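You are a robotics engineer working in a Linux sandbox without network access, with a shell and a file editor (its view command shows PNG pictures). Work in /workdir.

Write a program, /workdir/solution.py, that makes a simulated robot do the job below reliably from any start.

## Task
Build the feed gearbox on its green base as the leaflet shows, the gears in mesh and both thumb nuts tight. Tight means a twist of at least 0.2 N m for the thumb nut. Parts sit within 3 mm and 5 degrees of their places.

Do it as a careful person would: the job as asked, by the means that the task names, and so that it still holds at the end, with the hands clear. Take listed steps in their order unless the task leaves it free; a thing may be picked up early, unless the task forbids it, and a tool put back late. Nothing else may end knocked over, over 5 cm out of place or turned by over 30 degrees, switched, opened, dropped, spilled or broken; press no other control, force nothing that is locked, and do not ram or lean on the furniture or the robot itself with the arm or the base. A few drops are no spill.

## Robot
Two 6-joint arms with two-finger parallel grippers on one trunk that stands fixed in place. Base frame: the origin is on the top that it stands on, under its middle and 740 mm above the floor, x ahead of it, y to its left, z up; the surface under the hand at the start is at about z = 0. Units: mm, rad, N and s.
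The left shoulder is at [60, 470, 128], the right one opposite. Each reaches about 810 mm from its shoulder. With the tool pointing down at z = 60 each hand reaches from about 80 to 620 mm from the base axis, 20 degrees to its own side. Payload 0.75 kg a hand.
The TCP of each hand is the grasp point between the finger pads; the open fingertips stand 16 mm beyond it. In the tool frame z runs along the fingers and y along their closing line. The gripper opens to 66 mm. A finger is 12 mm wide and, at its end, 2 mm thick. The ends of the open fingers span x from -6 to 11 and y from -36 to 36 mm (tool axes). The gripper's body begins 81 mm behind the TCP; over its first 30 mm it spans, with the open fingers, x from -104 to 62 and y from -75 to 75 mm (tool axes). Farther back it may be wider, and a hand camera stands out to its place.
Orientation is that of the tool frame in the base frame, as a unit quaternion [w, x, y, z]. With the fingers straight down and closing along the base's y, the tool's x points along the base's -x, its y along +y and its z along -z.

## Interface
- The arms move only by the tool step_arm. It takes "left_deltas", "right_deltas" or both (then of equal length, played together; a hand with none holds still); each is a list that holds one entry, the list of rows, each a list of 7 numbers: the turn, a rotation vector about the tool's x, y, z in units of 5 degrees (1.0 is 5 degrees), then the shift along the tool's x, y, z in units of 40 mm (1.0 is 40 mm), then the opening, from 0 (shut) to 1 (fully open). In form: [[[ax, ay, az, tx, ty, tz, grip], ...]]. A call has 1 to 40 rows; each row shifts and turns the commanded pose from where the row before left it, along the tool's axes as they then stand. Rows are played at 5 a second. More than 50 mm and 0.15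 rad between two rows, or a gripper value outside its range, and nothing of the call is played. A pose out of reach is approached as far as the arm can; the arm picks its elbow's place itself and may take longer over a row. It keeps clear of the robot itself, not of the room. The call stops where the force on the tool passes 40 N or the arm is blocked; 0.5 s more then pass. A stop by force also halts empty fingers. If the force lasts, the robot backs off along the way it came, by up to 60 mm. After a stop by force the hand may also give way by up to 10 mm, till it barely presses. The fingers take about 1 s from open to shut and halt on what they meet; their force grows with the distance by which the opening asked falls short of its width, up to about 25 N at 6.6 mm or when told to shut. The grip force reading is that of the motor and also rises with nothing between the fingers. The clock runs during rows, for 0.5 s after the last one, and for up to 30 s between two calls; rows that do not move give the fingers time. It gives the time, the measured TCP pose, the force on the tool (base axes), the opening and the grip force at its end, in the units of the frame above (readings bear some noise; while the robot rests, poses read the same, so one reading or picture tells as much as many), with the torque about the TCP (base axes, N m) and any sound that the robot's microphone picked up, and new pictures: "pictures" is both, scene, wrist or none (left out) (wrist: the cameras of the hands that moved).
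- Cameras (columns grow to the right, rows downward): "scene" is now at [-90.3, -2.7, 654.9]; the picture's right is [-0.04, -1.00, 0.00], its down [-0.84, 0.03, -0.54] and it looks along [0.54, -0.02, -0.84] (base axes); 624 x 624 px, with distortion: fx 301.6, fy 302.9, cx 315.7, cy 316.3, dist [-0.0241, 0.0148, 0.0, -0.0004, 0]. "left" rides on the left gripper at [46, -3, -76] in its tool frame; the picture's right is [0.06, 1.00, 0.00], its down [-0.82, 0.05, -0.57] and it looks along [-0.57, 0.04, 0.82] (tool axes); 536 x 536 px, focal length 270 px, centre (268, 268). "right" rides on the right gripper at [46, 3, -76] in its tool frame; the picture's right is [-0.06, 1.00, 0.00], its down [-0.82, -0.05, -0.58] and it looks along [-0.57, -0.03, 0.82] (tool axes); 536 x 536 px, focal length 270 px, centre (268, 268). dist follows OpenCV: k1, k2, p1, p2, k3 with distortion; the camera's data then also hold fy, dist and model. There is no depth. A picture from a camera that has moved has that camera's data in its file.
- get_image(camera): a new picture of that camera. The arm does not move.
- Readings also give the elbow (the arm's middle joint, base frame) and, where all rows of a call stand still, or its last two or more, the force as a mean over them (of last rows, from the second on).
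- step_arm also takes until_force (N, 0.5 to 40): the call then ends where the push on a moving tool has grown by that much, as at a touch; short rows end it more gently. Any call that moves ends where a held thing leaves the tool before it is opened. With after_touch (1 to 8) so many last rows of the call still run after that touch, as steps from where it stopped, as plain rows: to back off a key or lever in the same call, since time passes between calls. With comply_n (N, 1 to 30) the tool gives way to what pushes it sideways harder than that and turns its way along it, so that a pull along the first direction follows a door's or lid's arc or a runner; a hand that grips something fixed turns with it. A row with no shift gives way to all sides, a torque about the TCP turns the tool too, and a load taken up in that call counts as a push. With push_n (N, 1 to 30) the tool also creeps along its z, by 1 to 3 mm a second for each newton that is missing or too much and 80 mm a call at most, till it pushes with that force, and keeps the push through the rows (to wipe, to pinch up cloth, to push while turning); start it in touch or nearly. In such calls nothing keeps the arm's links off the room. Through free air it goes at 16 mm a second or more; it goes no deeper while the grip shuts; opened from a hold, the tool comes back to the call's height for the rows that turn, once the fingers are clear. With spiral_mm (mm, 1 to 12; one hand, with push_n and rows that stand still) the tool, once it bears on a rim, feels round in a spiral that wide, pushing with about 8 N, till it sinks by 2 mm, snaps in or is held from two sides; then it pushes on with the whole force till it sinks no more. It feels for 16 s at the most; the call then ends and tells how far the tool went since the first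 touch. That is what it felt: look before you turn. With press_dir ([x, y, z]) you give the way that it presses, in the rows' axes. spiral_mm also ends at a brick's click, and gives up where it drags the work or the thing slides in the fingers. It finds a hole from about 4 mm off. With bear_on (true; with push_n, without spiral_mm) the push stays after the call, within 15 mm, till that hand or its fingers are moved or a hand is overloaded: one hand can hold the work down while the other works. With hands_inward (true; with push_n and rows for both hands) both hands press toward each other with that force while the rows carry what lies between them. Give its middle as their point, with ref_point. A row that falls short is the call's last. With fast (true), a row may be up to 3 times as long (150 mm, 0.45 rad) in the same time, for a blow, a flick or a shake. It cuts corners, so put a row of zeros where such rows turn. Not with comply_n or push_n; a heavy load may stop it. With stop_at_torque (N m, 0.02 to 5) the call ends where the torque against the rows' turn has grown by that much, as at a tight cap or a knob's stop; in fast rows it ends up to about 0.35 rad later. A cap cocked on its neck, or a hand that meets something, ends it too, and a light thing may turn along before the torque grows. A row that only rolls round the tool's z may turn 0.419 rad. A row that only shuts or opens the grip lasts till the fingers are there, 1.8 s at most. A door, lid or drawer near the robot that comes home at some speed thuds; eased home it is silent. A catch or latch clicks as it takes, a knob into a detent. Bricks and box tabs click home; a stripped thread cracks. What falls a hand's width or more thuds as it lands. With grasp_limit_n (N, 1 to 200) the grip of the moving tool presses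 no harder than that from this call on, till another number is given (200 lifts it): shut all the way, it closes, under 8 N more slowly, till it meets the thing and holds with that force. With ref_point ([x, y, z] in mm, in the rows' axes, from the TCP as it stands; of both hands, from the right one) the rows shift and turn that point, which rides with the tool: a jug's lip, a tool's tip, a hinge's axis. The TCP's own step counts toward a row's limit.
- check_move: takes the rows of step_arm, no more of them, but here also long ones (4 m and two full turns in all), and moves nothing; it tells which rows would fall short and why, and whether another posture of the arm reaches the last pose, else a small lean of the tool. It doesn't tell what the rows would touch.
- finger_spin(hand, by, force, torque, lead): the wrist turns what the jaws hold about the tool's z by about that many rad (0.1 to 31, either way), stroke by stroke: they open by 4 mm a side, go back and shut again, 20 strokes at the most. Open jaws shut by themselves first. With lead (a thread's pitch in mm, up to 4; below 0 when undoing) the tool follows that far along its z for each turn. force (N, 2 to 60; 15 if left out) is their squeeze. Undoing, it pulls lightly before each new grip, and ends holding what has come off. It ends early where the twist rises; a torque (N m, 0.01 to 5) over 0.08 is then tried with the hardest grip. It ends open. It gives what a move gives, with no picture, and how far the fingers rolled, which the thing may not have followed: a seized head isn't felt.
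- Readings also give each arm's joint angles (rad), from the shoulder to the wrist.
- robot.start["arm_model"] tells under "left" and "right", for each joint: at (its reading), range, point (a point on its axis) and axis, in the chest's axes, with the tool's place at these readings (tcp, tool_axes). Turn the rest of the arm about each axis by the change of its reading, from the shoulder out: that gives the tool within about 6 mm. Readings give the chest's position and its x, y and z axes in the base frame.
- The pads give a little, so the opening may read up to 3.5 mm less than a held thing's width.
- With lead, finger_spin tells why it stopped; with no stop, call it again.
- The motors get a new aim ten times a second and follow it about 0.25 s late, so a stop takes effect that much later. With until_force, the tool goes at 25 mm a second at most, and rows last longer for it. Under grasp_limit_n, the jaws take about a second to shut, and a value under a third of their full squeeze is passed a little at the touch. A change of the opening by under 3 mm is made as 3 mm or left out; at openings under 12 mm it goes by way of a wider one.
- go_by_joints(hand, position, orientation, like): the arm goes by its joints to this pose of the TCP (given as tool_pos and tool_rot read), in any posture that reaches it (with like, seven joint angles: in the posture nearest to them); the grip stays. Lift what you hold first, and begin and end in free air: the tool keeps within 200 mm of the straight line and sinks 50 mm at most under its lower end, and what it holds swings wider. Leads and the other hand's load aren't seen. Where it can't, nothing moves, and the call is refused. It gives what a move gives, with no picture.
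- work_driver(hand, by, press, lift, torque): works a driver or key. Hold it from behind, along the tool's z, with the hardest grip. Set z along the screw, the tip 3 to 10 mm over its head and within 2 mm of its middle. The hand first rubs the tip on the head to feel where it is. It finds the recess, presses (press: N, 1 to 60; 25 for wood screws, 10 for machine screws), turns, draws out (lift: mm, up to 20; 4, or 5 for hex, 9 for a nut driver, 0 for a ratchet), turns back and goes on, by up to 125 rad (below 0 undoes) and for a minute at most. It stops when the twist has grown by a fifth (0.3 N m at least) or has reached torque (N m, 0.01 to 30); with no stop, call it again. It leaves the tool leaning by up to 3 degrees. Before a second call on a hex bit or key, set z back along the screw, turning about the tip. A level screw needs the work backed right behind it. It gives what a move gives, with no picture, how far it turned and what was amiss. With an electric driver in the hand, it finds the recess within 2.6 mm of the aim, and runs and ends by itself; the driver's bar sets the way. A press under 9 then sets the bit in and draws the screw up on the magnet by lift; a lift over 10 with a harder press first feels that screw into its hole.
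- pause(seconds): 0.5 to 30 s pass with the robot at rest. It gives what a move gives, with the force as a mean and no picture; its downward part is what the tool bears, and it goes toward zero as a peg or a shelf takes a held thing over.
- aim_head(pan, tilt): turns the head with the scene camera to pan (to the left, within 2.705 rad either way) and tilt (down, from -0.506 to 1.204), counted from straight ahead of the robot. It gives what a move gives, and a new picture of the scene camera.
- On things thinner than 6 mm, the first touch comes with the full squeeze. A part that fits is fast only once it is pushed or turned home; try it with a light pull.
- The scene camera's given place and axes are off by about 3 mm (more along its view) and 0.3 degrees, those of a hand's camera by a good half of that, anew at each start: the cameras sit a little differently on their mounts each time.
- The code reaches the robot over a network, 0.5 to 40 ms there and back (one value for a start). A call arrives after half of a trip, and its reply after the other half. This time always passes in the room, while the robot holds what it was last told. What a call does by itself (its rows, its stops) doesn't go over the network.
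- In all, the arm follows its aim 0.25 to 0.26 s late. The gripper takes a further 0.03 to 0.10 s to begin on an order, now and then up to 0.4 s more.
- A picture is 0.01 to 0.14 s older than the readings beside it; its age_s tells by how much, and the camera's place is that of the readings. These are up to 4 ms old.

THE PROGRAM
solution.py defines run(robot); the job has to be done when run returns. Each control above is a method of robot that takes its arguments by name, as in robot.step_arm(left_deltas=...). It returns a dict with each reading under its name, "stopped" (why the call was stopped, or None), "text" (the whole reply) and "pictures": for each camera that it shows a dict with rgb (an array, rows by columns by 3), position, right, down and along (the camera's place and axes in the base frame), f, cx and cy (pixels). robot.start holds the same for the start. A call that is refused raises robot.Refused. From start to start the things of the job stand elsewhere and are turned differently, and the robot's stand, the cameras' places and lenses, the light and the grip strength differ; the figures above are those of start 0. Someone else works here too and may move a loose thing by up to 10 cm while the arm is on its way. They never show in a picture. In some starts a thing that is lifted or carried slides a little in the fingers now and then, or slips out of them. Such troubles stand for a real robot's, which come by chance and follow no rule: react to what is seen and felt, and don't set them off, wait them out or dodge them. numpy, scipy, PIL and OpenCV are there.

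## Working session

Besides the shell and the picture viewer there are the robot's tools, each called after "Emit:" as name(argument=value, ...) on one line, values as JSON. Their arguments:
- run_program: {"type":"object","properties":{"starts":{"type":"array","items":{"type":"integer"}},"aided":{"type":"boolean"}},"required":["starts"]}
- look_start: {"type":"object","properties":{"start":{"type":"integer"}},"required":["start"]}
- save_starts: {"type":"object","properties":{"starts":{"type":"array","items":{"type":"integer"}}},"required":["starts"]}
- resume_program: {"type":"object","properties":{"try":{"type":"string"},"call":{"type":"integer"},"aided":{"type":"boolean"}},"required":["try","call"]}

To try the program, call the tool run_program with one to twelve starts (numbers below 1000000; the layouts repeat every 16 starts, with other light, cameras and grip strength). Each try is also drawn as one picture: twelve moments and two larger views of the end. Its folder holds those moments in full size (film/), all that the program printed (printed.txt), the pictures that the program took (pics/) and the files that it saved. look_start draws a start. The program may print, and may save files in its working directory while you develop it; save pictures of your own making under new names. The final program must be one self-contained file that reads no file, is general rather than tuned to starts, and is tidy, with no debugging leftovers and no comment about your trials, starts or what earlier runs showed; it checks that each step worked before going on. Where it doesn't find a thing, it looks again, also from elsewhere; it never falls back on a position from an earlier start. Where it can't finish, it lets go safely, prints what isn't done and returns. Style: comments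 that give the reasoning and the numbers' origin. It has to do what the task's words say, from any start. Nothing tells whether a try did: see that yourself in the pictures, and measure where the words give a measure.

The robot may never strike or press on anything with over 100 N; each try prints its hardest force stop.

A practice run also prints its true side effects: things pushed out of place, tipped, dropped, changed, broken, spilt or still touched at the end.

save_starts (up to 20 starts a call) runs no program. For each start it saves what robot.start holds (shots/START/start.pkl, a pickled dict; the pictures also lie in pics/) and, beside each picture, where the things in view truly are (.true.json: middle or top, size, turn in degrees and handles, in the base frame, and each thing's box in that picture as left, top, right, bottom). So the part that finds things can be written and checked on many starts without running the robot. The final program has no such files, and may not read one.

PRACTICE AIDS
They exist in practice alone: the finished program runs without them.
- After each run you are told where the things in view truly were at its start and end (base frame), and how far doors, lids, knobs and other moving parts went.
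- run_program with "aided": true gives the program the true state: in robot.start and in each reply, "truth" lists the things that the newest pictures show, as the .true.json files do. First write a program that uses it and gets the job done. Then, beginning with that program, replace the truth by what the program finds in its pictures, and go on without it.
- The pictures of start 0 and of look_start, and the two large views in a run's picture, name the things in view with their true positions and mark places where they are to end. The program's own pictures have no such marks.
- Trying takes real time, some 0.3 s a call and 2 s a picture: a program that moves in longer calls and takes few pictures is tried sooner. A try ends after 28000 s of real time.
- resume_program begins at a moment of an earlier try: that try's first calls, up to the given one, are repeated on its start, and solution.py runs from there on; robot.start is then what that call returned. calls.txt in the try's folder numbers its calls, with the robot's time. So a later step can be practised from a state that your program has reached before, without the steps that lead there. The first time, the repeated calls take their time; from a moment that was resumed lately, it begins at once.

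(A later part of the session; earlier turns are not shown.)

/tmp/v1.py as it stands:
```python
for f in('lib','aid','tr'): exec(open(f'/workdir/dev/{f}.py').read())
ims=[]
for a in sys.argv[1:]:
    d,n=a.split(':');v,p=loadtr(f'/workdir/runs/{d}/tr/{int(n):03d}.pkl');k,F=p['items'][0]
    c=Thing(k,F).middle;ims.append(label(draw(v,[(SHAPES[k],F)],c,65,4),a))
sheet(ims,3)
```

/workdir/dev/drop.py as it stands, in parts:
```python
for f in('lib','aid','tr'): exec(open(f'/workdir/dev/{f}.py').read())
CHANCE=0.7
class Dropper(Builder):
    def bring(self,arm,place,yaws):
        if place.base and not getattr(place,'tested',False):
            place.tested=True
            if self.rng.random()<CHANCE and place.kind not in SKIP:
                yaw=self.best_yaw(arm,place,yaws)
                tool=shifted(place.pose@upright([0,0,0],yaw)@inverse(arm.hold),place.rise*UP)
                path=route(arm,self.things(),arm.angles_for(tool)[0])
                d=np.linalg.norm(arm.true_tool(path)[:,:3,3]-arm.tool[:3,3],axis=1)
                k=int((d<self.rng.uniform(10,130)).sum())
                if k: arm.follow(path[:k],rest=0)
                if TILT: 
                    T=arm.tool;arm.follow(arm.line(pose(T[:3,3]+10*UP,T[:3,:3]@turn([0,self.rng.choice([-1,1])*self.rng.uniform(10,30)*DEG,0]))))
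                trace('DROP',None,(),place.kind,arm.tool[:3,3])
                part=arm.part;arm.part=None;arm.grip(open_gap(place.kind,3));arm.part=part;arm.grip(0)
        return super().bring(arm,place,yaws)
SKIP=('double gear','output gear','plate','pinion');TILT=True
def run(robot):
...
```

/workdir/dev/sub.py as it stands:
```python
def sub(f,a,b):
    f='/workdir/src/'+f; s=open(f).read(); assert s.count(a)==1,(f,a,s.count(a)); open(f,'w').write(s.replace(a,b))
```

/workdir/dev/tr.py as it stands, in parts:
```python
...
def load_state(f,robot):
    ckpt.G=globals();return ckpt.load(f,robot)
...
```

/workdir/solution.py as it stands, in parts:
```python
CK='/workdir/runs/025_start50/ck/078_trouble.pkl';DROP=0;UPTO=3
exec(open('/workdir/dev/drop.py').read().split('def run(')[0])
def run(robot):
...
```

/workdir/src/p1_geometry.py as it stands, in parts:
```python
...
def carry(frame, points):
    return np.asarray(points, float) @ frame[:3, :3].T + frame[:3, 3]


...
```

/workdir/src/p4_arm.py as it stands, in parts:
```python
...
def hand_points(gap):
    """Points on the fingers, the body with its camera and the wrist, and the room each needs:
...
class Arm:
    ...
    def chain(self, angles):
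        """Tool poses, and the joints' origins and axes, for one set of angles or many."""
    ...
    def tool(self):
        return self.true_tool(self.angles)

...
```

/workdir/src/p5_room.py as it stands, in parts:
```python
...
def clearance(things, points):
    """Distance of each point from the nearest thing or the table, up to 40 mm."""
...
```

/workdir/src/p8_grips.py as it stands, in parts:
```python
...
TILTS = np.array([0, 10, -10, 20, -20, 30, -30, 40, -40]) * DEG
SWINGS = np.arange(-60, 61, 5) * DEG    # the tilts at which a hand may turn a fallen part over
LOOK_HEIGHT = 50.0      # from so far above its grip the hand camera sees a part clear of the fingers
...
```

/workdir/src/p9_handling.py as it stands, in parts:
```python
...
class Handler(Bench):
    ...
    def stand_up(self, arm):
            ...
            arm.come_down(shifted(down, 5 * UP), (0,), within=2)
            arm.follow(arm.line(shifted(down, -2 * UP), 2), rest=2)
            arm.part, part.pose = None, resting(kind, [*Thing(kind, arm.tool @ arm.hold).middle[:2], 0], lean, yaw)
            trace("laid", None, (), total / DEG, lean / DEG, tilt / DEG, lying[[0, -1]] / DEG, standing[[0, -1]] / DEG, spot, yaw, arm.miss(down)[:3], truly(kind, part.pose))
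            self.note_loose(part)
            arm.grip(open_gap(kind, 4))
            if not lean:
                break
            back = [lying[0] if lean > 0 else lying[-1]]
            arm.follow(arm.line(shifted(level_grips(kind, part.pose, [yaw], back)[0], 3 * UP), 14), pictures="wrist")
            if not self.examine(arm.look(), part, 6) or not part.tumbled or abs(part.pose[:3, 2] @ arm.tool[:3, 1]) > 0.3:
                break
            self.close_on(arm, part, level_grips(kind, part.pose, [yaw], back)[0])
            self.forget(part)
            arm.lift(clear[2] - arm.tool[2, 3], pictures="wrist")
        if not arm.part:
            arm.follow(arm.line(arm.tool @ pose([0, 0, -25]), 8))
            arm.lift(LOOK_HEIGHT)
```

```bash
cd /workdir; python3 - <<'E'
exec(open('/workdir/dev/sub.py').read())
sub('p9_handling.py','''            back = [lying[0] if lean > 0 else lying[-1]]
''','''            # It swings back no farther than the next stroke needs: tilted pads grip with a corner only.
            side, (rest, tilts) = np.sign(lean), (np.pi / 2, lying) if abs(lean) > 2 else (0, standing)
            back = [side * np.clip((side * tilts).max() + slack / 2 + rest - abs(lean), (side * lying).min(), 0)]
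''')
sub('p8_grips.py','np.arange(-60, 61, 5)','np.arange(-60, 66, 5)')
s=open('/workdir/dev/drop.py').read()
s=s.replace("SKIP=('double gear','output gear','plate','pinion')","SKIP=('double gear','output gear','plate','shaft')").replace('CHANCE=0.7','CHANCE=0.85').replace("uniform(10,130)","uniform(10,90)")
open('/workdir/dev/drop.py','w').write(s)
E
cp dev/drop.py solution.py
```

```text
(no output)
```

Emit:
run_program(starts=[52,54], aided=true)

```text
start 52: the program ran to its end; ended at 1942 s after 725 calls; force stops 0; side effects: none; picture: runs/027_start52/film.png
truly, at the start (base frame, mm): gear shaft middle [320.0, 406.0, 38.0], turned -70.0 degrees; flanged bush middle [260.0, 384.0, 30.0], turned -70.0 degrees; gear shaft middle [339.0, 353.0, 38.0], turned -70.0 degrees; flanged bush middle [279.0, 331.0, 30.0], turned -70.0 degrees; gear shaft middle [358.0, 300.0, 38.0], turned -70.0 degrees; flanged bush middle [298.0, 279.0, 30.0], turned -70.0 degrees; small pinion middle [193.0, -246.0, 23.0], turned -95.0 degrees; double gear middle [407.0, -164.0, 13.0], turned 145.0 degrees; spacer collar middle [94.0, -102.0, 7.0], turned 20.0 degrees; output gear middle [393.0, -307.0, 6.0], turned -23.0 degrees; bearing plate middle [383.0, 56.0, 25.0], turned -95.0 degrees; thumb nut middle [274.0, -234.0, 19.0], turned 122.0 degrees; thumb nut middle [186.0, -169.0, 19.0], turned -155.0 degrees; gear board middle [260.0, -150.0, 5.0], turned -90.0 degrees; plate rest middle [383.0, 56.0, 10.0], turned -95.0 degrees; gearbox base middle [230.0, 100.0, 35.0], turned -90.0 degrees
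truly, at the end (base frame, mm): gear shaft middle [230.0, 60.0, 40.0], turned -114.0 degrees; flanged bush middle [230.0, 60.0, 59.0], turned -104.0 degrees; gear shaft middle [230.0, 140.0, 40.0], turned -114.0 degrees; flanged bush middle [230.0, 140.0, 59.0], turned -105.0 degrees; gear shaft middle [230.0, 100.0, 40.0], turned -98.0 degrees; flanged bush middle [230.0, 100.0, 59.0], turned -91.0 degrees; small pinion middle [230.0, 140.0, 35.0], turned -102.0 degrees; double gear middle [230.0, 100.0, 35.0], turned -167.0 degrees; output gear middle [230.0, 60.0, 42.0], turned 20.0 degrees; bearing plate middle [230.0, 100.0, 54.0], turned -90.0 degrees; thumb nut middle [230.0, 8.0, 68.0], turned -79.0 degrees; thumb nut middle [230.0, 192.0, 68.0], turned 114.0 degrees; shaft board middle [306.0, 343.0, 10.0], turned -70.0 degrees; gear board middle [260.0, -150.0, 5.0], turned -90.0 degrees; leaflet middle [560.0, 185.0, 133.0], turned -96.0 degrees; gearbox base middle [230.0, 100.0, 35.0], turned -90.0 degrees
Trouble with the shaft: it slipped out of the fingers.
Trouble with the shaft: it slipped out of the fingers.
Trouble with the pinion: it slipped out of the fingers.
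Trouble with the collar: it slipped out of the fingers.
Trouble with the collar: the left hand did not get down to the collar.
Trouble with the collar: the left arm was stopped in row 7 (left hand): the arm was blocked (hand on the other arm); the commanded pose is now the measured one.
Trouble with the output gear: it was not found.
Trouble with the bush: it slipped out of the fingers.
Trouble with the nut: it slipped out of the fingers.
Trouble with the nut: it slipped out of the fingers.
Trouble with the nut: the fingers have come off it.
Trouble with the nut: the fingers have come off it.

start 54: the program ran to its end; ended at 386 s after 173 calls; force stops 0; side effects: none; picture: runs/027_start54/film.png
truly, at the start (base frame, mm): gear shaft middle [327.0, 213.0, 38.0], turned -92.0 degrees; flanged bush middle [263.0, 216.0, 30.0], turned -92.0 degrees; gear shaft middle [325.0, 157.0, 38.0], turned -92.0 degrees; flanged bush middle [261.0, 160.0, 30.0], turned -92.0 degrees; gear shaft middle [323.0, 101.0, 38.0], turned -92.0 degrees; flanged bush middle [259.0, 104.0, 30.0], turned -92.0 degrees; small pinion middle [263.0, -276.0, 23.0], turned 99.0 degrees; double gear middle [166.0, -271.0, 19.0], turned -19.0 degrees; spacer collar middle [211.0, -352.0, 17.0], turned 2.0 degrees; output gear middle [239.0, -440.0, 16.0], turned -126.0 degrees; bearing plate middle [343.0, -77.0, 25.0], turned -80.0 degrees; thumb nut middle [365.0, -302.0, 9.0], turned 32.0 degrees; thumb nut middle [413.0, -484.0, 9.0], turned -98.0 degrees; gear board middle [260.0, -350.0, 5.0], turned -90.0 degrees; shaft board middle [293.0, 158.0, 10.0], turned -92.0 degrees; leaflet middle [513.0, -155.0, 133.0], turned -91.0 degrees
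truly, at the end (base frame, mm): gear shaft middle [230.0, -141.0, 40.0], turned -120.0 degrees; flanged bush middle [262.0, 215.0, 30.0], turned -92.0 degrees; gear shaft middle [230.0, -60.0, 40.0], turned -119.0 degrees; flanged bush middle [260.0, 159.0, 30.0], turned -92.0 degrees; gear shaft middle [230.0, -100.0, 40.0], turned -105.0 degrees; flanged bush middle [258.0, 103.0, 30.0], turned -92.0 degrees; small pinion middle [244.0, -226.0, 14.0], turned 49.0 degrees; double gear middle [230.0, -100.0, 35.0], turned 38.0 degrees; spacer collar middle [211.0, -352.0, 17.0], turned 2.0 degrees; output gear middle [239.0, -440.0, 16.0], turned -126.0 degrees; bearing plate middle [343.0, -77.0, 25.0], turned -80.0 degrees; thumb nut middle [365.0, -302.0, 9.0], turned 32.0 degrees; thumb nut middle [413.0, -484.0, 9.0], turned -98.0 degrees; gear board middle [260.0, -350.0, 5.0], turned -90.0 degrees; shaft board middle [292.0, 158.0, 10.0], turned -92.0 degrees; leaflet middle [513.0, -155.0, 133.0], turned -91.0 degrees
Trouble with the pinion: it slipped out of the fingers.
Trouble with the pinion: no hand can get at it.
Trouble with the pinion: no hand can get at it.
Trouble with the pinion: no hand can get at it.
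Trouble with the pinion: no hand can get at it.
Trouble with the pinion: no hand can get at it.
Trouble with the pinion: no hand can get at it.
Trouble with the pinion: no hand can get at it.
```

```bash
cd /workdir; f(){ grep -a "DROP\|examine\|TROUBLE\|suspects\|laid\|SLID\|EXC\|survey\|set aside" runs/027_start$1/trace.txt | sed 's/  */ /g' | cut -c1-150; }; f 52 | sed -n '/DROP pinion/,/examine plate/p' | cut -c1-135; echo; f 54 | sed -n '/DROP pinion/,$p' | head -12
```

```text
113 c137 DROP pinion [ 233.36 -187.76 107.16]
114 c139 TROUBLE it slipped out of the fingers
115 c143 suspects [[193, -250, 8], [229, -190, 10], [213, -182, 10], [233, -187, 10]]
126 c149 survey [('pinion', [226, -185])]
128 c150 examine pinion pinion 0.75 148 [ 227.02 -185.61 10.27] 0.35 T[-2, 5, 0] tilt 0
130 c151 examine pinion pinion 0.71 148 [ 226.94 -185.73 10.5 ] 0.37 T[-2, 5, -1] tilt 0
144 c168 survey [('collar', [93, -108])]
145 c169 examine collar collar 0.90 104 [ 95.12 -106.64 -0.58] 0.12 T[-1, 5, 1] tilt 0
146 c170 examine collar collar 0.85 104 [ 94.94 -107.21 -0.22] 0.55 T[-1, 5, 0] tilt 0
149 c175 DROP collar [ 95.24 -107.83 77.95]
150 c177 TROUBLE it slipped out of the fingers
151 c181 suspects [[94, -107, 0], [135, -62, 0], [95, -107, 0]]
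160 c185 survey [('collar', [135, -62])]
162 c186 examine collar collar 0.91 105 [135.82 -61.17 -0.36] 0.59 T[-1, 4, 0] tilt 180
164 c188 examine collar collar 0.93 105 [135.63 -61.02 -0.3 ] 0.75 T[-1, 4, 0] tilt 180
165 c194 TROUBLE the left hand did not get down to the collar
166 c195 TROUBLE the left arm was stopped in row 7 (left hand): the arm was blocked (hand on the other arm); the commanded pose is now 
167 c199 survey [('collar', [135, -61])]
169 c200 examine collar collar 0.95 103 [136.47 -61.61 1.86] 0.26 T[-1, 5, -2] tilt 180
171 c201 examine collar collar 0.93 104 [136.38 -61.85 2.16] 0.45 T[-1, 5, -2] tilt 180
186 c218 survey [('double gear', [387, -308])]
187 c219 examine output gear double gear 0.08 280 output gear 0.45 196 [ 392.82 -309.58 -0.46] 1.10 T[0, 2, 0] tilt 0
188 c223 survey []
272 c244 survey [('output gear', [431, 314])]
273 c245 examine output gear output gear 0.04 196 [438.98 305.75 0.13] 0.10 T[-46, -613, 0] tilt 0
274 c247 survey []
483 c313 TROUBLE it was not found
484 c316 survey [('double gear', [385, -308])]
485 c317 examine output gear double gear 0.11 280 output gear 0.58 196 [ 393.29 -309.44 -0.28] 0.41 T[0, 2, 0] tilt 0
486 c318 examine output gear output gear 0.59 196 [ 393.24 -309.55 -0.72] 0.23 T[0, 3, 1] tilt 0
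500 c337 survey [('plate', [384, 52])]
501 c338 examine plate plate 0.95 264 [383.57 52.37 20.17] 0.45 T[-1, 4, 0] tilt 0

078 c105 DROP pinion [ 269.16 -214.64 131.09]
079 c107 TROUBLE it slipped out of the fingers
080 c111 suspects [[260, -275, 9], [246, -226, 0], [230, -222, 0], [203, -346, 10], [269, -213, 0]]
093 c119 survey [('pinion', [244, -204])]
094 c122 survey [('pinion', [176, -450]), ('pinion', [272, -471])]
097 c123 examine bush pinion 0.52 108 bush 0.59 149 [ 161.98 -434.12 21.37] 89.97 T[86, 537, 9] tilt 0
098 c125 survey []
099 c125 TROUBLE no hand can get at it
100 c127 survey [('pinion', [244, -204])]
101 c130 survey [('pinion', [272, -471])]
104 c131 examine pinion pinion 0.48 115 bush 0.32 176 [ 288.91 -443.99 25.1 ] 93.04 T[-45, 231, -10] tilt 113
105 c133 survey []
```

```bash
cd /workdir; sed -n '/DROP bush/,$p' runs/027_start52/trace.txt | grep -a "DROP\|examine\|TROUBLE\|laid\|SLID\|EXC\|set aside\|twist\|stroke\|nut seen\|AGAIN" | sed 's/  */ /g' | cut -c1-140 | awk '!/stroke.*None/ && !/nut seen.* 0.00 T/' | head -70
```

```text
521 c362 DROP bush [293.98 275.72 107.53]
522 c364 TROUBLE it slipped out of the fingers
534 c375 examine bush bush 0.91 112 [282.7 285.17 20.61] 0.53 T[-1, 4, -1] tilt 0
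536 c376 examine bush bush 0.90 117 [282.69 285.56 20.53] 0.59 T[-1, 4, -1] tilt 0
560 c405 examine bush bush 0.89 111 [276.66 328.42 20.3 ] 0.52 T[-1, 4, 0] tilt 0
562 c406 examine bush bush 0.83 116 [276.69 328.56 20.2 ] 0.18 T[-1, 3, 0] tilt 0
578 c423 examine bush bush 0.92 109 [257.59 381.24 19.99] 0.28 T[-1, 4, 0] tilt 0
580 c424 examine bush bush 0.82 110 [257.82 381.57 19.94] 0.67 T[-1, 3, 0] tilt 0
596 c443 examine nut nut 0.73 108 shaft 0.23 106 [ 186.93 -173.83 10.72] 0.29 T[-1, 5, 0] tilt 0
597 c444 examine nut nut 0.72 110 [ 187.1 -173.82 10.44] 0.32 T[-1, 5, 0] tilt 0
601 c451 set aside [128. 23.79 1.52] [125. 25. 0.] 0.00 0.33
603 c456 examine nut nut 0.78 108 [128.39 24.44 1.2 ] 0.64 T[0, 4, -1] tilt 0
604 c457 examine nut nut 0.74 110 [128.39 24.23 1.34] 0.81 T[0, 4, -1] tilt 0
607 c463 DROP nut [127.46 24.47 106.66]
608 c465 TROUBLE it slipped out of the fingers
620 c476 examine nut nut 0.67 161 [163.5 9.35 17.72] 179.77 T[-1, 4, 0] tilt 180
622 c477 examine nut nut 0.72 160 [163.48 9.03 17.65] 179.71 T[-1, 4, 0] tilt 180
626 c485 laid 179.80 180.00 -0.20 [-40. 50.] [-40. 50.] [100. 250. 0.] 0.52 [-0.62 0.3 0.34] T[-1, 4, 0] tilt 180
628 c487 examine nut nut 0.77 79 [100.63 249.4 -1.68] 0.21 T[-1, 5, 2] tilt 180
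631 c492 examine nut nut 0.67 160 [100.29 251.02 17.41] 179.52 T[0, 3, 0] tilt 180
633 c493 examine nut nut 0.66 163 [100.02 250.95 17.34] 179.53 T[0, 3, 0] tilt 180
637 c502 laid 179.33 180.00 -0.67 [-40. 50.] [-40. 50.] [100. 250. 0.] 0.52 [-0.69 0.29 0.22] T[-1, 4, 0] tilt 180
639 c504 examine nut nut 0.80 71 [100.7 249.42 -1.73] 0.09 T[-1, 5, 2] tilt 180
642 c509 examine nut nut 0.67 160 [100.57 250.73 17.22] 179.79 T[-1, 3, 0] tilt 180
644 c510 examine nut nut 0.64 162 [100.43 250.81 17.23] 179.70 T[0, 3, 0] tilt 180
648 c518 laid 179.98 180.00 -0.02 [-40. 50.] [-40. 50.] [100. 250. 0.] 0.52 [-0.47 0.05 0.33] T[-1, 4, 0] tilt 180
650 c520 examine nut nut 0.65 124 [100.11 249.95 18.11] 179.89 T[-1, 5, -1] tilt 180
653 c527 laid 149.77 90.00 50.00 [-40. 50.] [-40. 50.] [100. 250. 0.] 0.52 [ 0.71 -0.33 0.36] T[0, 5, 2] tilt 100
655 c529 examine nut nut 0.59 145 [ 93.42 243.19 13.06] 90.32 T[0, 4, 1] tilt 90
658 c537 laid 60.52 0.00 50.00 [-40. 50.] [-40. 50.] [100. 250. 0.] 0.52 [ 0.08 0.63 -0.16] T[-2, 4, 2] tilt 10
661 c543 examine nut nut 0.78 109 [ 96.58 248.79 1.05] 0.68 T[-1, 3, -1] tilt 0
663 c544 examine nut nut 0.78 110 [ 96.8 248.36 0.94] 1.05 T[-1, 3, 0] tilt 0
702 c606 stroke 3.90 -0.24 [231.32 188.66 83.34] 26.20 stopped in row 32 (left hand): the torque grew by the amount asked; the commanded pos
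703 c607 twist 0.23 [231.34 188.59 83.31] 26.20
704 c608 twist 0.31 [231.34 188.6 83.32] 26.20
705 c609 twist 0.34 [231.35 188.71 83.2 ] 26.20
707 c611 nut seen 0.70 [ 1.23 -0.06 1.28] 0.33 T[-2, 5, -1] tilt 0
711 c615 examine nut nut 0.81 108 shaft 0.30 104 [ 274.62 -237.92 10.48] 0.37 T[-1, 4, 0] tilt 0
713 c616 examine nut nut 0.82 110 [ 274.43 -238.23 10.14] 0.54 T[0, 4, 0] tilt 0
716 c622 DROP nut [ 278.98 -227.24 94.76]
717 c624 TROUBLE it slipped out of the fingers
729 c638 examine nut nut 0.78 108 [ 240.68 -304.21 1.08] 0.67 T[-1, 4, -1] tilt 0
731 c639 examine nut nut 0.77 110 [ 240.6 -304.19 0.66] 0.84 T[-1, 4, 0] tilt 0
744 c650 TROUBLE the fingers have come off it
747 c656 AGAIN 
762 c686 TROUBLE the fingers have come off it
765 c692 AGAIN 
776 c718 stroke 3.90 -0.17 [229.59 3.57 83.44] 26.20 stopped in row 31 (right hand): the torque grew by the amount asked; the commanded pose
777 c719 twist 0.27 [229.59 3.57 83.44] 26.20
778 c720 twist 0.37 [229.49 3.56 83.44] 26.20
780 c722 nut seen 0.72 [-0.17 0.73 0.81] 0.32 T[-2, 3, -1] tilt 0
```

```bash
cd /workdir; cat > /tmp/q5.py <<'E'
for f in('lib','aid','tr'): exec(open(f'/workdir/dev/{f}.py').read())
Dropper=Builder
b,place=load_state('/workdir/runs/027_start52/ck/194_trouble.pkl',None)
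a=b.arms[0];print(a.tool,a.angles,a.reply['left_elbow'],a.reply['left_wrist_force'],a.reply['text'][:300]);print(b.arms[1].tool[:3,3])
P,n=hand_points(a.gap);W=carry(a.tool,P);c=clearance(b.robot_parts,W);k=np.argsort(c+100*(W[:,2]<40))[:3];print(c[k],W[k],P[k]);print(a.chain(a.angles)[1])
E
python3 /tmp/q5.py; sed -n '190,196p' runs/027_start52/calls.txt | cut -c1-200; python3 /tmp/v1.py 027_start52:187 027_start52:485 027_start54:97; ls runs/027_start52/pics | grep "^19"
```

```text
[[ -0.08   1.    -0.   183.64]
 [  1.     0.08   0.01 -43.23]
 [  0.01  -0.    -1.   122.12]
 [  0.     0.     0.     1.  ]] [ 1.31  0.64  0.97  0.02  1.58 -0.22] [118.1, 249.9, 333.0] [2.1, 25.4, -1.9] clock: 455.0
left_tool_pos: [187.0, -30.4, 120.9]
left_tool_rot: [-0.028, 0.693, 0.721, 0.006]
left_wrist_force: [2.1, 25.4, -1.9]
left_wrist_torque: [-2.0, 0.33, -0.43]
left_finger_gap: 32.8
left_grip_force: 0.1
left_joint angles: [1.314, 0.642, 0.0, 0.969, 0.021, 1.587, -0.218]
left_elbow: [118.1,
[ 103.31 -105.59  129.17]
[40. 40. 40.] [[200.19 -44.67 106.06]
 [202.18 -44.5  106.05]
 [199.73 -39.19 106.12]] [[-3.  16.4 16. ]
 [-3.  18.4 16. ]
 [ 2.5 16.4 16. ]]
[[ 59.9  469.8   80.1 ]
 [ 59.9  469.8  128.1 ]
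 [117.48 249.97 332.81]
 [168.15  56.71 324.52]
 [193.5  -39.97 320.31]
 [190.13 -34.86 215.77]]
190 452.0 s step_arm
191 452.8 s step_arm
192 453.5 s step_arm
193 454.3 s step_arm
194 455.0 s step_arm
195 457.0 s step_arm
196 460.6 s step_arm
194_left.json
194_left.png
196_scene.json
196_scene.png
197_right.json
197_right.png
198_right.json
198_right.png
```

View /tmp/m.png

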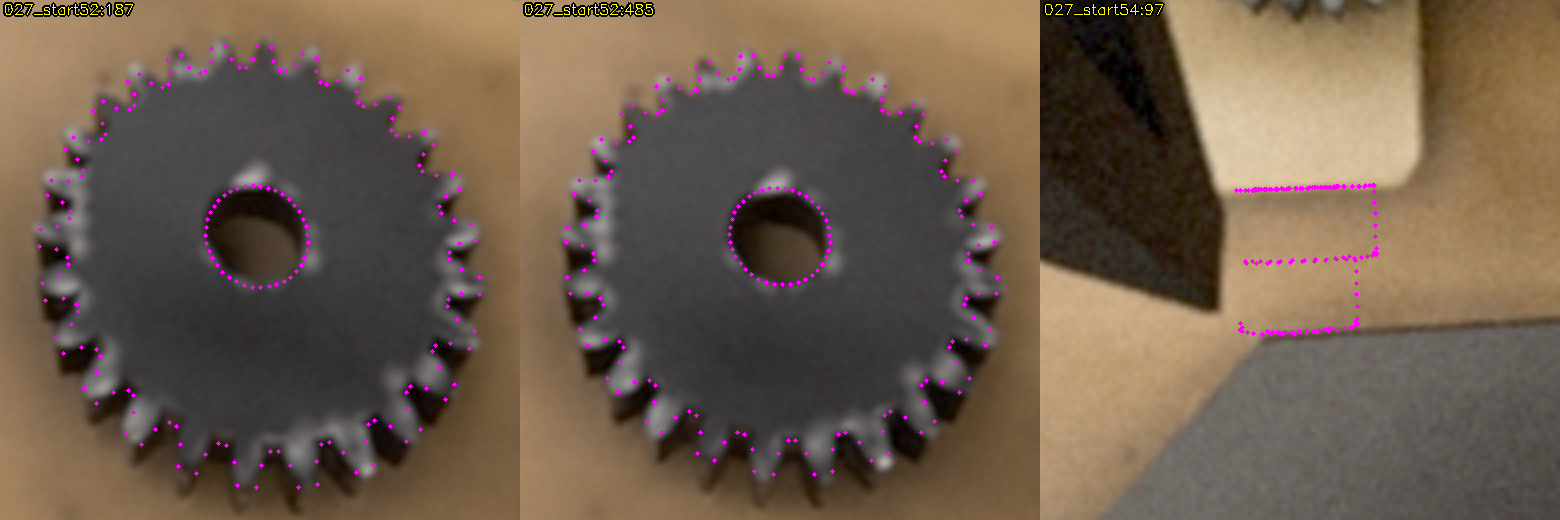

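```bash
cd /workdir; sed -n '738,765p' runs/027_start52/trace.txt | sed 's/  */ /g' | cut -c1-160; sed -n '676,700p' runs/027_start52/trace.txt | grep stroke | sed 's/  */ /g' | cut -c1-100
```

```text
738 c648 above [ 0.8 -0.01 12.66] 0.46 [-4.7 -9.5 -2.2]
739 c649 sink 3 r1.0 [-0.67 1.12 8.91] 0.84 [-1.2 -7.2 7.6]
740 c649 hold nut 0.64 0.64 [-0.59 0.04 1.66 -0. -0.38 -0.01] 26.20 T[-2, 3, -2] tilt 0
741 c649 register 0.91 67 [-0.11 0.01 -0.36 0. -0.03 -0.14]
742 c649 nut on [-0.49 0.93 8.73] 0.53 [-1.2 -7.2 7.6]
743 c650 stroke 3.90 0.10 [228.69 4.78 91.7 ] 26.20 None
744 c650 TROUBLE the fingers have come off it
745 c656 register 0.82 128 [-0.12 0.49 -0.01 -0.11 0.01 -0.08]
746 c656 released 0.73 108 [ 0.46 -0.87 2.46] T[0, 4, 3] tilt 0
747 c656 AGAIN 
748 c662 closed 27.00 [0.44 0.4 1.66]
749 c663 stroke 3.90 0.11 [231.57 3.95 82.33] 27.00 None
750 c665 register 0.69 72 [-0.27 -0.03 0.22 0.11 -0.15 0.11]
751 c665 nut seen 0.64 [-0.01 0.57 5.64] 0.00 T[-1, 3, -1] tilt 0
752 c669 stroke 3.90 0.14 [229.4 4.67 89.96] 26.20 None
753 c671 register 0.68 85 [ 0.04 -0.08 -1.34 -0.31 0.13 -0.13]
754 c671 nut seen 0.70 [-0.25 0.38 6.59] 0.00 T[-1, 3, -1] tilt 0
755 c674 stroke 3.90 0.11 [229.69 4.47 86.08] 26.90 None
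756 c676 register 0.67 81 [ 0.02 -0.12 0. -0.04 -0.15 -0.05]
757 c676 nut seen 0.69 [-0.31 0.83 6.22] 0.00 T[-2, 3, -2] tilt 0
758 c680 stroke 3.90 0.13 [229.29 4.67 87.26] 26.20 None
759 c682 register 0.60 81 [ 0.33 0.01 -0. 0.05 0.11 0.02]
760 c682 nut seen 0.73 [-0.41 0.65 5.66] 0.00 T[-2, 3, -2] tilt 0
761 c686 stroke 3.90 0.09 [228. 5.04 86.9 ] 26.20 None
762 c686 TROUBLE the fingers have come off it
763 c692 register 0.86 128 [-0.24 -0.1 1.25 0.37 -0.02 0.09]
764 c692 released 0.74 108 [ 0.21 -0.08 1.4 ] T[-1, 4, 0] tilt 0
765 c692 AGAIN 
678 c561 stroke 3.90 0.15 [232.12 189.36 88.77] 26.20 None
681 c567 stroke 3.90 0.13 [231.54 188.49 87.4 ] 26.70 None
684 c574 stroke 3.90 0.07 [232.01 189.24 86.96] 26.60 None
687 c579 stroke 3.90 0.14 [232.21 189.25 87.48] 26.20 None
690 c584 stroke 3.90 0.08 [232.51 189.54 86.41] 26.90 None
693 c589 stroke 3.90 0.13 [231.29 188.53 84.74] 26.20 None
696 c593 stroke 3.90 0.05 [232.33 189.28 84.9 ] 26.90 None
699 c598 stroke 3.90 0.08 [232.09 189.32 83.69] 26.20 None
```

```bash
cd /workdir; wc -l src/*.py; cat src/p1_geometry.py src/p2_vision.py
```

```text
   240 src/p1_geometry.py
   190 src/p2_vision.py
    74 src/p3_parts.py
   317 src/p4_arm.py
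    96 src/p5_room.py
   129 src/p6_survey.py
   201 src/p7_bench.py
   115 src/p8_grips.py
   363 src/p9_handling.py
   414 src/pa_build.py
  2139 total
import contextlib
import functools
import itertools

import cv2
import numpy as np
from scipy import ndimage
from scipy.optimize import least_squares
from scipy.spatial.transform import Rotation

# ======================================================================================
# Poses: 4 x 4 matrices in mm. A small change is six numbers: shift, then rotation vector.
# ======================================================================================

DEG = np.pi / 180
UP = np.array([0.0, 0.0, 1.0])


def turn(vector):
    return cv2.Rodrigues(np.asarray(vector, float))[0]


def turn_vector(matrix):
    return Rotation.from_matrix(matrix).as_rotvec()


def pose(position=(0, 0, 0), axes=None):
    result = np.eye(4)
    result[:3, 3] = position
    if axes is not None:
        result[:3, :3] = axes
    return result


def upright(position, yaw=0.0):
    return pose(position, turn([0, 0, yaw]))


def inverse(frame):
    return pose(-frame[:3, :3].T @ frame[:3, 3], frame[:3, :3].T)


def carry(frame, points):
    return np.asarray(points, float) @ frame[:3, :3].T + frame[:3, 3]


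def shifted(frame, shift):
    return pose(frame[:3, 3] + shift, frame[:3, :3])


def spun(frame, yaws):
    """The frame, turned about its own z by each of these angles."""
    return np.array([frame @ upright([0, 0, 0], yaw) for yaw in yaws])


def changed(frame, change, pivot=None):
    """The frame after a small change, which turns it about the pivot (its origin if none)."""
    pivot = frame[:3, 3] if pivot is None else pivot
    spin = turn(change[3:])
    return pose(pivot + spin @ (frame[:3, 3] - pivot) + change[:3], spin @ frame[:3, :3])


def change_between(start, end, pivot=None):
    pivot = start[:3, 3] if pivot is None else pivot
    spin = end[:3, :3] @ start[:3, :3].T
    return np.r_[end[:3, 3] - pivot - spin @ (start[:3, 3] - pivot), turn_vector(spin)]


def square_axes(matrix):
    """The rotation nearest to a matrix whose entries were rounded."""
    left, _, right = np.linalg.svd(np.asarray(matrix, float))
    return left @ right


def unit(vector):
    return vector / np.maximum(np.linalg.norm(vector, axis=-1, keepdims=True), 1e-9)


def swing(start, end):
    """The shortest rotation that takes one direction to another."""
    axis = np.cross(unit(start), unit(end))
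    return turn(unit(axis) * np.arctan2(np.linalg.norm(axis), unit(start) @ unit(end)))


def yaw_of(frame):
    return np.arctan2(frame[1, 0], frame[0, 0])


def lean_of(frame):
    return np.arccos(np.clip(frame[2, 2], -1, 1))


def wrap(angle, period=2 * np.pi):
    return (angle + period / 2) % period - period / 2


def heading(angle):
    return np.array([np.cos(angle), np.sin(angle), 0.0])


def hand_axes(yaw, tilt=0.0):
    """Fingers down, the hand camera looking along the yaw, the fingertips tilted that way."""
    return turn([0, 0, yaw]) @ turn([0, -tilt, 0]) @ np.diag([-1.0, 1.0, -1.0])


def spread(shift, angle, axes=None):
    """Covariance of a small change from its standard deviations (mm, degrees) along axes."""
    sigma = np.r_[np.broadcast_to(shift, 3), np.broadcast_to(angle, 3) * DEG]
    both = np.kron(np.eye(2), np.eye(3) if axes is None else axes)
    return both @ np.diag(sigma ** 2) @ both.T


# ======================================================================================
# Shapes: the edges that a camera sees of a thing, and the solids that hide or obstruct.
# Each stands on z = 0 of its own frame. Sizes were measured in hand-camera pictures.
# ======================================================================================

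class Shape:
    def __init__(self, teeth=0):
        self.points = np.zeros((0, 3))
        self.tangents = np.zeros((0, 3))
        self.barrels = []   # x, y, radius, bottom, top: their outline depends on the view
        self.rounds = []    # x, y, core radius, outer radius, bottom, top
        self.boxes = []     # x, y, half length in x, in y, bottom, top
        self.teeth = teeth

    def edge(self, points, tangents):
        self.points = np.vstack([self.points, points])
        self.tangents = np.vstack([self.tangents, unit(np.asarray(tangents, float))])
        return self

    def line(self, start, end, step=4.0):
        start, end = np.array(start, float), np.array(end, float)
        count = max(1, round(np.linalg.norm(end - start) / step))
        along = (np.arange(count)[:, None] + 0.5) / count
        return self.edge(start + along * (end - start), np.tile(end - start, (count, 1)))

    def ring(self, radius, z, x=0.0, y=0.0, first=0.0, sweep=2 * np.pi, step=1.6):
        count = max(2, round(radius * sweep / step))
        angle = first + (np.arange(count) + 0.5) * sweep / count
        cos, sin = np.cos(angle), np.sin(angle)
        return self.edge(np.c_[x + radius * cos, y + radius * sin, np.full(count, z)],
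                         np.c_[-sin, cos, np.zeros(count)])

    def barrel(self, radius, bottom, top, x=0.0, y=0.0):
        self.barrels.append((x, y, radius, bottom, top))
        self.rounds.append((x, y, radius, radius, bottom, top))
        return self

    def cylinder(self, radius, bottom, top, x=0.0, y=0.0):
        return self.barrel(radius, bottom, top, x, y).ring(radius, top, x, y).ring(radius, bottom, x, y)

    def bore(self, radius, top):
        return self.ring(radius, top, step=1.0).ring(radius, 0, step=1.0)

    def outline(self, half_x, half_y, corner, z, step=4.0):
        """A rectangle with round corners."""
        x, y = half_x - corner, half_y - corner
        for k, (side_x, side_y) in enumerate([(1, 1), (-1, 1), (-1, -1), (1, -1)]):
            self.ring(corner, z, side_x * x, side_y * y, k * np.pi / 2, np.pi / 2, 3.0)
        for side in (-1, 1):
            self.line([side * half_x, -y, z], [side * half_x, y, z], step)
            self.line([-x, side * half_y, z], [x, side * half_y, z], step)
        return self

    def box(self, half_x, half_y, bottom, top, x=0.0, y=0.0):
        self.boxes.append((x, y, half_x, half_y, bottom, top))
        return self

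    def wheel(self, teeth, bottom, top, first=0.0):
        """A spur wheel of module 2, so that its pitch radius in mm equals its number of teeth."""
        flank = np.array([[teeth - 2.3, 1.35, top], [teeth - 0.3, 1.5, top], [teeth + 1.9, 0.5, top]])
        for k in range(teeth):
            angle = first + 2 * np.pi * k / teeth
            for side in (1, -1):
                corners = flank * [1, side, 1] @ turn([0, 0, angle]).T
                self.edge((corners[1:] + corners[:-1]) / 2, corners[1:] - corners[:-1])
            self.ring(teeth - 2.6, top, first=angle + 0.7 * np.pi / teeth, sweep=0.6 * np.pi / teeth)
        self.rounds.append((0, 0, teeth - 2.5, teeth + 2, bottom, top))
        return self

    def edges(self, eye):
        """Points and tangents of all edges, for a camera at this place in the shape's frame."""
        points, tangents = [self.points], [self.tangents]
        for x, y, radius, bottom, top in self.barrels:
            distance = np.hypot(eye[0] - x, eye[1] - y)
            if distance < 1.3 * radius:
                continue
            count = max(2, round((top - bottom) * distance / np.linalg.norm(eye - [x, y, top]) / 1.6))
            heights = bottom + (top - bottom) * (np.arange(count)[:, None] + 0.5) / count
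            for side in (-1, 1):
                angle = np.arctan2(eye[1] - y, eye[0] - x) + side * np.arccos(radius / distance)
                points.append([x, y, 0] + radius * heading(angle) + heights * UP)
                tangents.append(np.tile(UP, (count, 1)))
        return np.vstack(points), np.vstack(tangents)

    def hides(self, points, eye, margin):
        """Which points the solids hide from the eye. The margin widens them; a shape that is
        tested against its own edges gets a negative one, and then teeth do not count."""
        ray = eye - points
        ray[np.abs(ray) < 1e-6] = 1e-6
        hidden = np.zeros(len(points), bool)

        def span(axis, low, high):
            ends = (np.array([[low], [high]]) - points[:, axis]) / ray[:, axis]
            return np.maximum(ends.min(0), 0), np.minimum(ends.max(0), 1)

        for x, y, core, outer, bottom, top in self.rounds:
            enter, leave = span(2, bottom + 0.3, top - 0.3)
            offset, flat = points[:, :2] - [x, y], ray[:, :2]
            nearest = np.clip(-(offset * flat).sum(1) / (flat ** 2).sum(1), enter, leave)
            miss = np.linalg.norm(offset + nearest[:, None] * flat, axis=1)
            hidden |= (enter < leave) & (miss < (core if margin < 0 else outer) + margin)
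        for x, y, half_x, half_y, bottom, top in self.boxes:
            spans = np.array([span(0, x - half_x - margin, x + half_x + margin),
                              span(1, y - half_y - margin, y + half_y + margin),
                              span(2, bottom + 0.3, top - 0.3)])
            hidden |= spans[:, 0].max(0) < spans[:, 1].min(0)
        return hidden

    def corners(self):
        """Points round the top and bottom of every solid."""
        rims = [[x, y, z] + outer * heading(angle) for x, y, _, outer, *levels in self.rounds
                for z in levels for angle in np.arange(12) * np.pi / 6]
        sides = [[x + along * half_x, y + side * half_y, z] for x, y, half_x, half_y, *levels in self.boxes
                 for z in levels for side in (-1, 0, 1) for along in np.linspace(-1, 1, 15)]
        return np.array(rims + sides)

    def distance(self, points):
        """Distance from each point to the nearest solid, negative inside."""
        nearest = np.full(len(points), np.inf)
        for solid, is_round in [(s, True) for s in self.rounds] + [(s, False) for s in self.boxes]:
            x, y, first, second, bottom, top = solid
            offset = points[:, :2] - [x, y]
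            sideways = (np.linalg.norm(offset, axis=1, keepdims=True) - second if is_round
                        else np.abs(offset) - [first, second])
            beyond = np.c_[sideways, np.abs(points[:, 2] - (bottom + top) / 2) - (top - bottom) / 2]
            nearest = np.minimum(nearest, np.linalg.norm(np.maximum(beyond, 0), axis=1)
                                 + np.minimum(beyond.max(1), 0))
        return nearest

# ======================================================================================
# Pictures: a shape is found by sliding its projected edges over the picture, and then
# measured by moving its pose until those edges lie on the picture's.
# ======================================================================================

class View:
    """A picture with the pose of its camera."""

    def __init__(self, picture, camera=None, hues_only=False):
        self.picture = picture
        self.rgb = np.asarray(picture["rgb"])[..., :3].astype(np.float32)
        self.size = np.array(self.rgb.shape[1::-1])
        self.focal = np.array([picture["f"], picture.get("fy") or picture["f"]])
        self.centre = np.array([picture["cx"], picture["cy"]]) - 0.5
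        self.dist = picture.get("dist")
        self.camera = camera if camera is not None else pose(
            picture["position"], square_axes(np.transpose([picture[k] for k in ("right", "down", "along")])))
        self.blind = np.zeros(self.rgb.shape[:2], bool)
        # The root evens out the contrast of dark and bright parts; the scale undoes exposure.
        level = np.sqrt(self.rgb * (150 / max(np.percentile(self.rgb.max(2), 80), 30)) + 8)
        red, green, blue = cv2.split(cv2.GaussianBlur(level, (0, 0), 0.8))
        self.layers = cv2.merge([(red + green + blue) / 3, 1.5 * (red - green), green - blue])
        if hues_only:
            self.layers = 16 * cv2.merge([np.log(red / green), np.log(green / blue)])
        across, down = (cv2.Sobel(self.layers, cv2.CV_32F, k, 1 - k, scale=1 / 8) for k in (1, 0))
        xx, yy, xy = (across ** 2).sum(2), (down ** 2).sum(2), (across * down).sum(2)
        # Gradients under `faint` are grain and wood figure. Above it only their direction
        # counts, stored as cosine and sine of twice the angle, as the sign is not known.
        self.faint = 0.08 + 1.5 * np.sqrt(np.percentile(xx + yy, 40))
        self.directions = cv2.merge([xx - yy, 2 * xy]) / (xx + yy + self.faint ** 2)[..., None]

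    def hues(self):
        """The same view without light and shade, which blur the outline of a lying shaft."""
        view = View(self.picture, self.camera, hues_only=True)
        view.blind = self.blind
        return view

    def project(self, points):
        local = carry(inverse(self.camera), points)
        flat = local[..., :2] / np.maximum(local[..., 2:], 1.0)
        if self.dist is not None:
            k1, k2, p1, p2, k3 = self.dist
            x, y = flat[..., 0], flat[..., 1]
            r2 = np.minimum(x * x + y * y, 4.0)
            radial = 1 + r2 * (k1 + r2 * (k2 + r2 * k3))
            flat = np.stack([x * radial + 2 * p1 * x * y + p2 * (r2 + 2 * x * x),
                             y * radial + 2 * p2 * x * y + p1 * (r2 + 2 * y * y)], -1)
        return flat * self.focal + self.centre

    def on_level(self, pixels, z):
        """Where the rays of these pixels meet the level z."""
        flat = (np.asarray(pixels, float) - self.centre) / self.focal
        if self.dist is not None:
            flat = cv2.undistortPoints(flat.reshape(-1, 1, 2), np.eye(3),
                                       np.array(self.dist, float)).reshape(flat.shape)
        rays = np.concatenate([flat, np.ones_like(flat[..., :1])], -1) @ self.camera[:3, :3].T
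        return self.camera[:3, 3] + rays * (z - self.camera[2, 3]) / np.minimum(rays[..., 2:], -1e-3)

    def shows(self, pixels):
        inside = ((pixels > 4) & (pixels < self.size - 5)).all(-1)
        index = np.clip(np.round(pixels), 0, self.size - 1).astype(int)
        return inside & ~self.blind[index[..., 1], index[..., 0]]

    def sample(self, image, pixels):
        grid = np.asarray(pixels, np.float32).reshape(len(pixels), -1, 2)
        values = cv2.remap(image, grid, None, cv2.INTER_LINEAR, borderMode=cv2.BORDER_REPLICATE)
        return values.reshape(np.shape(pixels)[:-1] + image.shape[2:])

    def visible_edges(self, shape, frame, others=(), masked=True):
        """The shape's edges in sight, in its own frame. `others` are (shape, pose) pairs."""
        eye = self.camera[:3, 3]
        points, tangents = shape.edges(carry(inverse(frame), eye))
        keep = ~shape.hides(points, carry(inverse(frame), eye), -0.4)
        world = carry(frame, points)
        for other, place in others:
            keep &= ~other.hides(carry(inverse(place), world), carry(inverse(place), eye), 1.0)
        if masked:
            keep &= self.shows(self.project(world))
        return points[keep], tangents[keep]

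    def normals(self, frame, points, tangents):
        pixels = self.project(carry(frame, points))
        along = unit(self.project(carry(frame, points + 0.1 * tangents)) - pixels)
        return pixels, np.c_[along[:, 1], -along[:, 0]]

    def agreement(self, frame, points, tangents):
        """How well these edges are borne out: 1 where all are sharp, about 0 on clutter."""
        if len(points) < 8:
            return 0.0
        pixels, normals = self.normals(frame, points, tangents)
        return float((self.sample(self.directions, pixels) * doubled(normals)).sum(1).mean())

    def slide(self, shape, frame, reach, others=()):
        """The best level shift of the pose within `reach` mm, as (agreement, pose)."""
        points, tangents = self.visible_edges(shape, frame, others, masked=False)
        if len(points) < 8:
            return 0.0, frame
        anchor = carry(frame, points.mean(0))
        span = int(np.clip(reach * self.focal[0] / np.linalg.norm(anchor - self.camera[:3, 3]), 1, 70))
        pixels, normals = self.normals(frame, points, tangents)
        field, seen = self.padded_field
        total, count = np.zeros((2, 2 * span + 1, 2 * span + 1), np.float32)
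        inside = ((pixels > -span) & (pixels < self.size + span - 1)).all(1)
        corners = np.round(pixels[inside]).astype(int) + 140 - span
        for (x, y), (cos, sin) in zip(corners, doubled(normals[inside]).astype(np.float32)):
            window = np.s_[y:y + 2 * span + 1, x:x + 2 * span + 1]
            total += cos * field[0][window] + sin * field[1][window]
            count += seen[window]
        # A thing that is mostly out of sight must not win on a few lucky edges.
        total /= np.maximum(count, 0.5 * len(points))
        y, x = np.unravel_index(total.argmax(), total.shape)
        found = self.on_level(self.project(anchor) + [x - span, y - span], anchor[2])
        return float(total[y, x]), shifted(frame, found - anchor)

    def padded_field(self):
        soft = cv2.GaussianBlur(self.directions, (0, 0), 0.8) * ~self.blind[..., None]
        return [np.pad(soft[..., k], 140) for k in (0, 1)], np.pad((~self.blind).astype(np.float32), 140)

    def nearest_edges(self, pixels, normals, reach):
        """Offset along each normal to the most likely edge, and how clear that edge is."""
        steps = np.arange(-np.ceil(reach) - 1.5, np.ceil(reach) + 1.6, 0.5)
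        values = self.sample(self.layers, pixels[:, None] + steps[:, None] * normals[:, None])
        slope = np.linalg.norm(values[:, 4:] - values[:, :-4], axis=2) / 2
        steps = steps[3:-3]
        before, peak, after = slope[:, :-2], slope[:, 1:-1], slope[:, 2:]
        clear = peak / (peak + 1.5 * self.faint) * ((peak >= before) & (peak > after))
        best = (clear * np.exp(-0.7 * (steps / reach) ** 2)).argmax(1)
        before, peak, after, clear = (a[np.arange(len(best)), best] for a in (before, peak, after, clear))
        fraction = 0.25 * (before - after) / np.minimum(before - 2 * peak + after, -1e-6)
        offsets = steps[best] + np.clip(fraction, -0.25, 0.25)
        aligned = (self.sample(self.directions, pixels + offsets[:, None] * normals) * doubled(normals)).sum(1)
        return offsets, (clear > 0) * np.clip(aligned, 0, 1)

    def fit(self, shape, start, doubt, others=(), expected=None, pivot=None, reaches=(4, 3, 2, 1.5, 1.5)):
        """Refines a pose. `doubt` is the covariance of the expected pose, about the pivot."""
        expected = start if expected is None else expected
        pivot = expected[:3, 3] if pivot is None else pivot
        stiffness = np.linalg.inv(doubt)
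        frame, weight = start, np.zeros((6, 6))
        for reach in reaches:
            points, tangents = self.visible_edges(shape, frame, others)
            if len(points) < 8:
                return Sighting(frame, 0.0, 0, weight)
            pixels, normals = self.normals(frame, points, tangents)
            offsets, trust = self.nearest_edges(pixels, normals, reach)
            world = carry(frame, points)
            slopes = np.stack([((self.project(world + 0.01 * axis) - pixels) * normals).sum(1) / 0.01
                               for axis in np.eye(3)], 1)
            slopes = np.c_[slopes, np.cross(world - pivot, slopes)]
            away, change = change_between(expected, frame, pivot), np.zeros(6)
            for _ in range(3):
                # Neighbouring samples share their errors, so each counts as good to 0.7 px only.
                weights = trust / (1 + ((offsets - slopes @ change) / (0.3 * reach)) ** 2) / 0.7 ** 2
                weight = slopes.T @ (weights[:, None] * slopes)
                change = np.linalg.solve(weight + stiffness, slopes.T @ (weights * offsets) - stiffness @ away)
            frame = changed(frame, change, pivot)
        return Sighting(frame, self.agreement(frame, points, tangents), len(points), weight)

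    def locate(self, shape, candidates, doubt, reach, others=(), reaches=(4, 3, 2, 1.5, 1.5)):
        """Searches within `reach` mm of each of these poses, and measures the best finds."""
        slid = sorted(((*self.slide(shape, frame, reach, others), frame) for frame in candidates), key=lambda s: -s[0])
        return clearest(self.fit(shape, start, doubt, others, frame, start[:3, 3], reaches) for _, start, frame in slid[:3])


class Sighting:
    """A measured pose, the agreement of its edges, their number and their information matrix."""

    def __init__(self, frame, score, count, weight):
        self.pose, self.score, self.count, self.weight = frame, score, count, weight


def clearest(sightings):
    return max(sightings, key=lambda sighting: sighting.score)


def best_after_margins(tries):
    """The clearest of (margin, sighting) pairs, when each has paid its margin."""
    return max(tries, key=lambda option: option[1].score - option[0])[1]


def evidence(sighting, rivals):
    """Where one shape is a part of another, both fit: the one that explains more edges wins."""
    return (sighting.score - 0.7 * clearest(rivals).score) * sighting.count


def doubled(normals):
    return np.c_[normals[:, 0] ** 2 - normals[:, 1] ** 2, 2 * normals[:, 0] * normals[:, 1]]
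```

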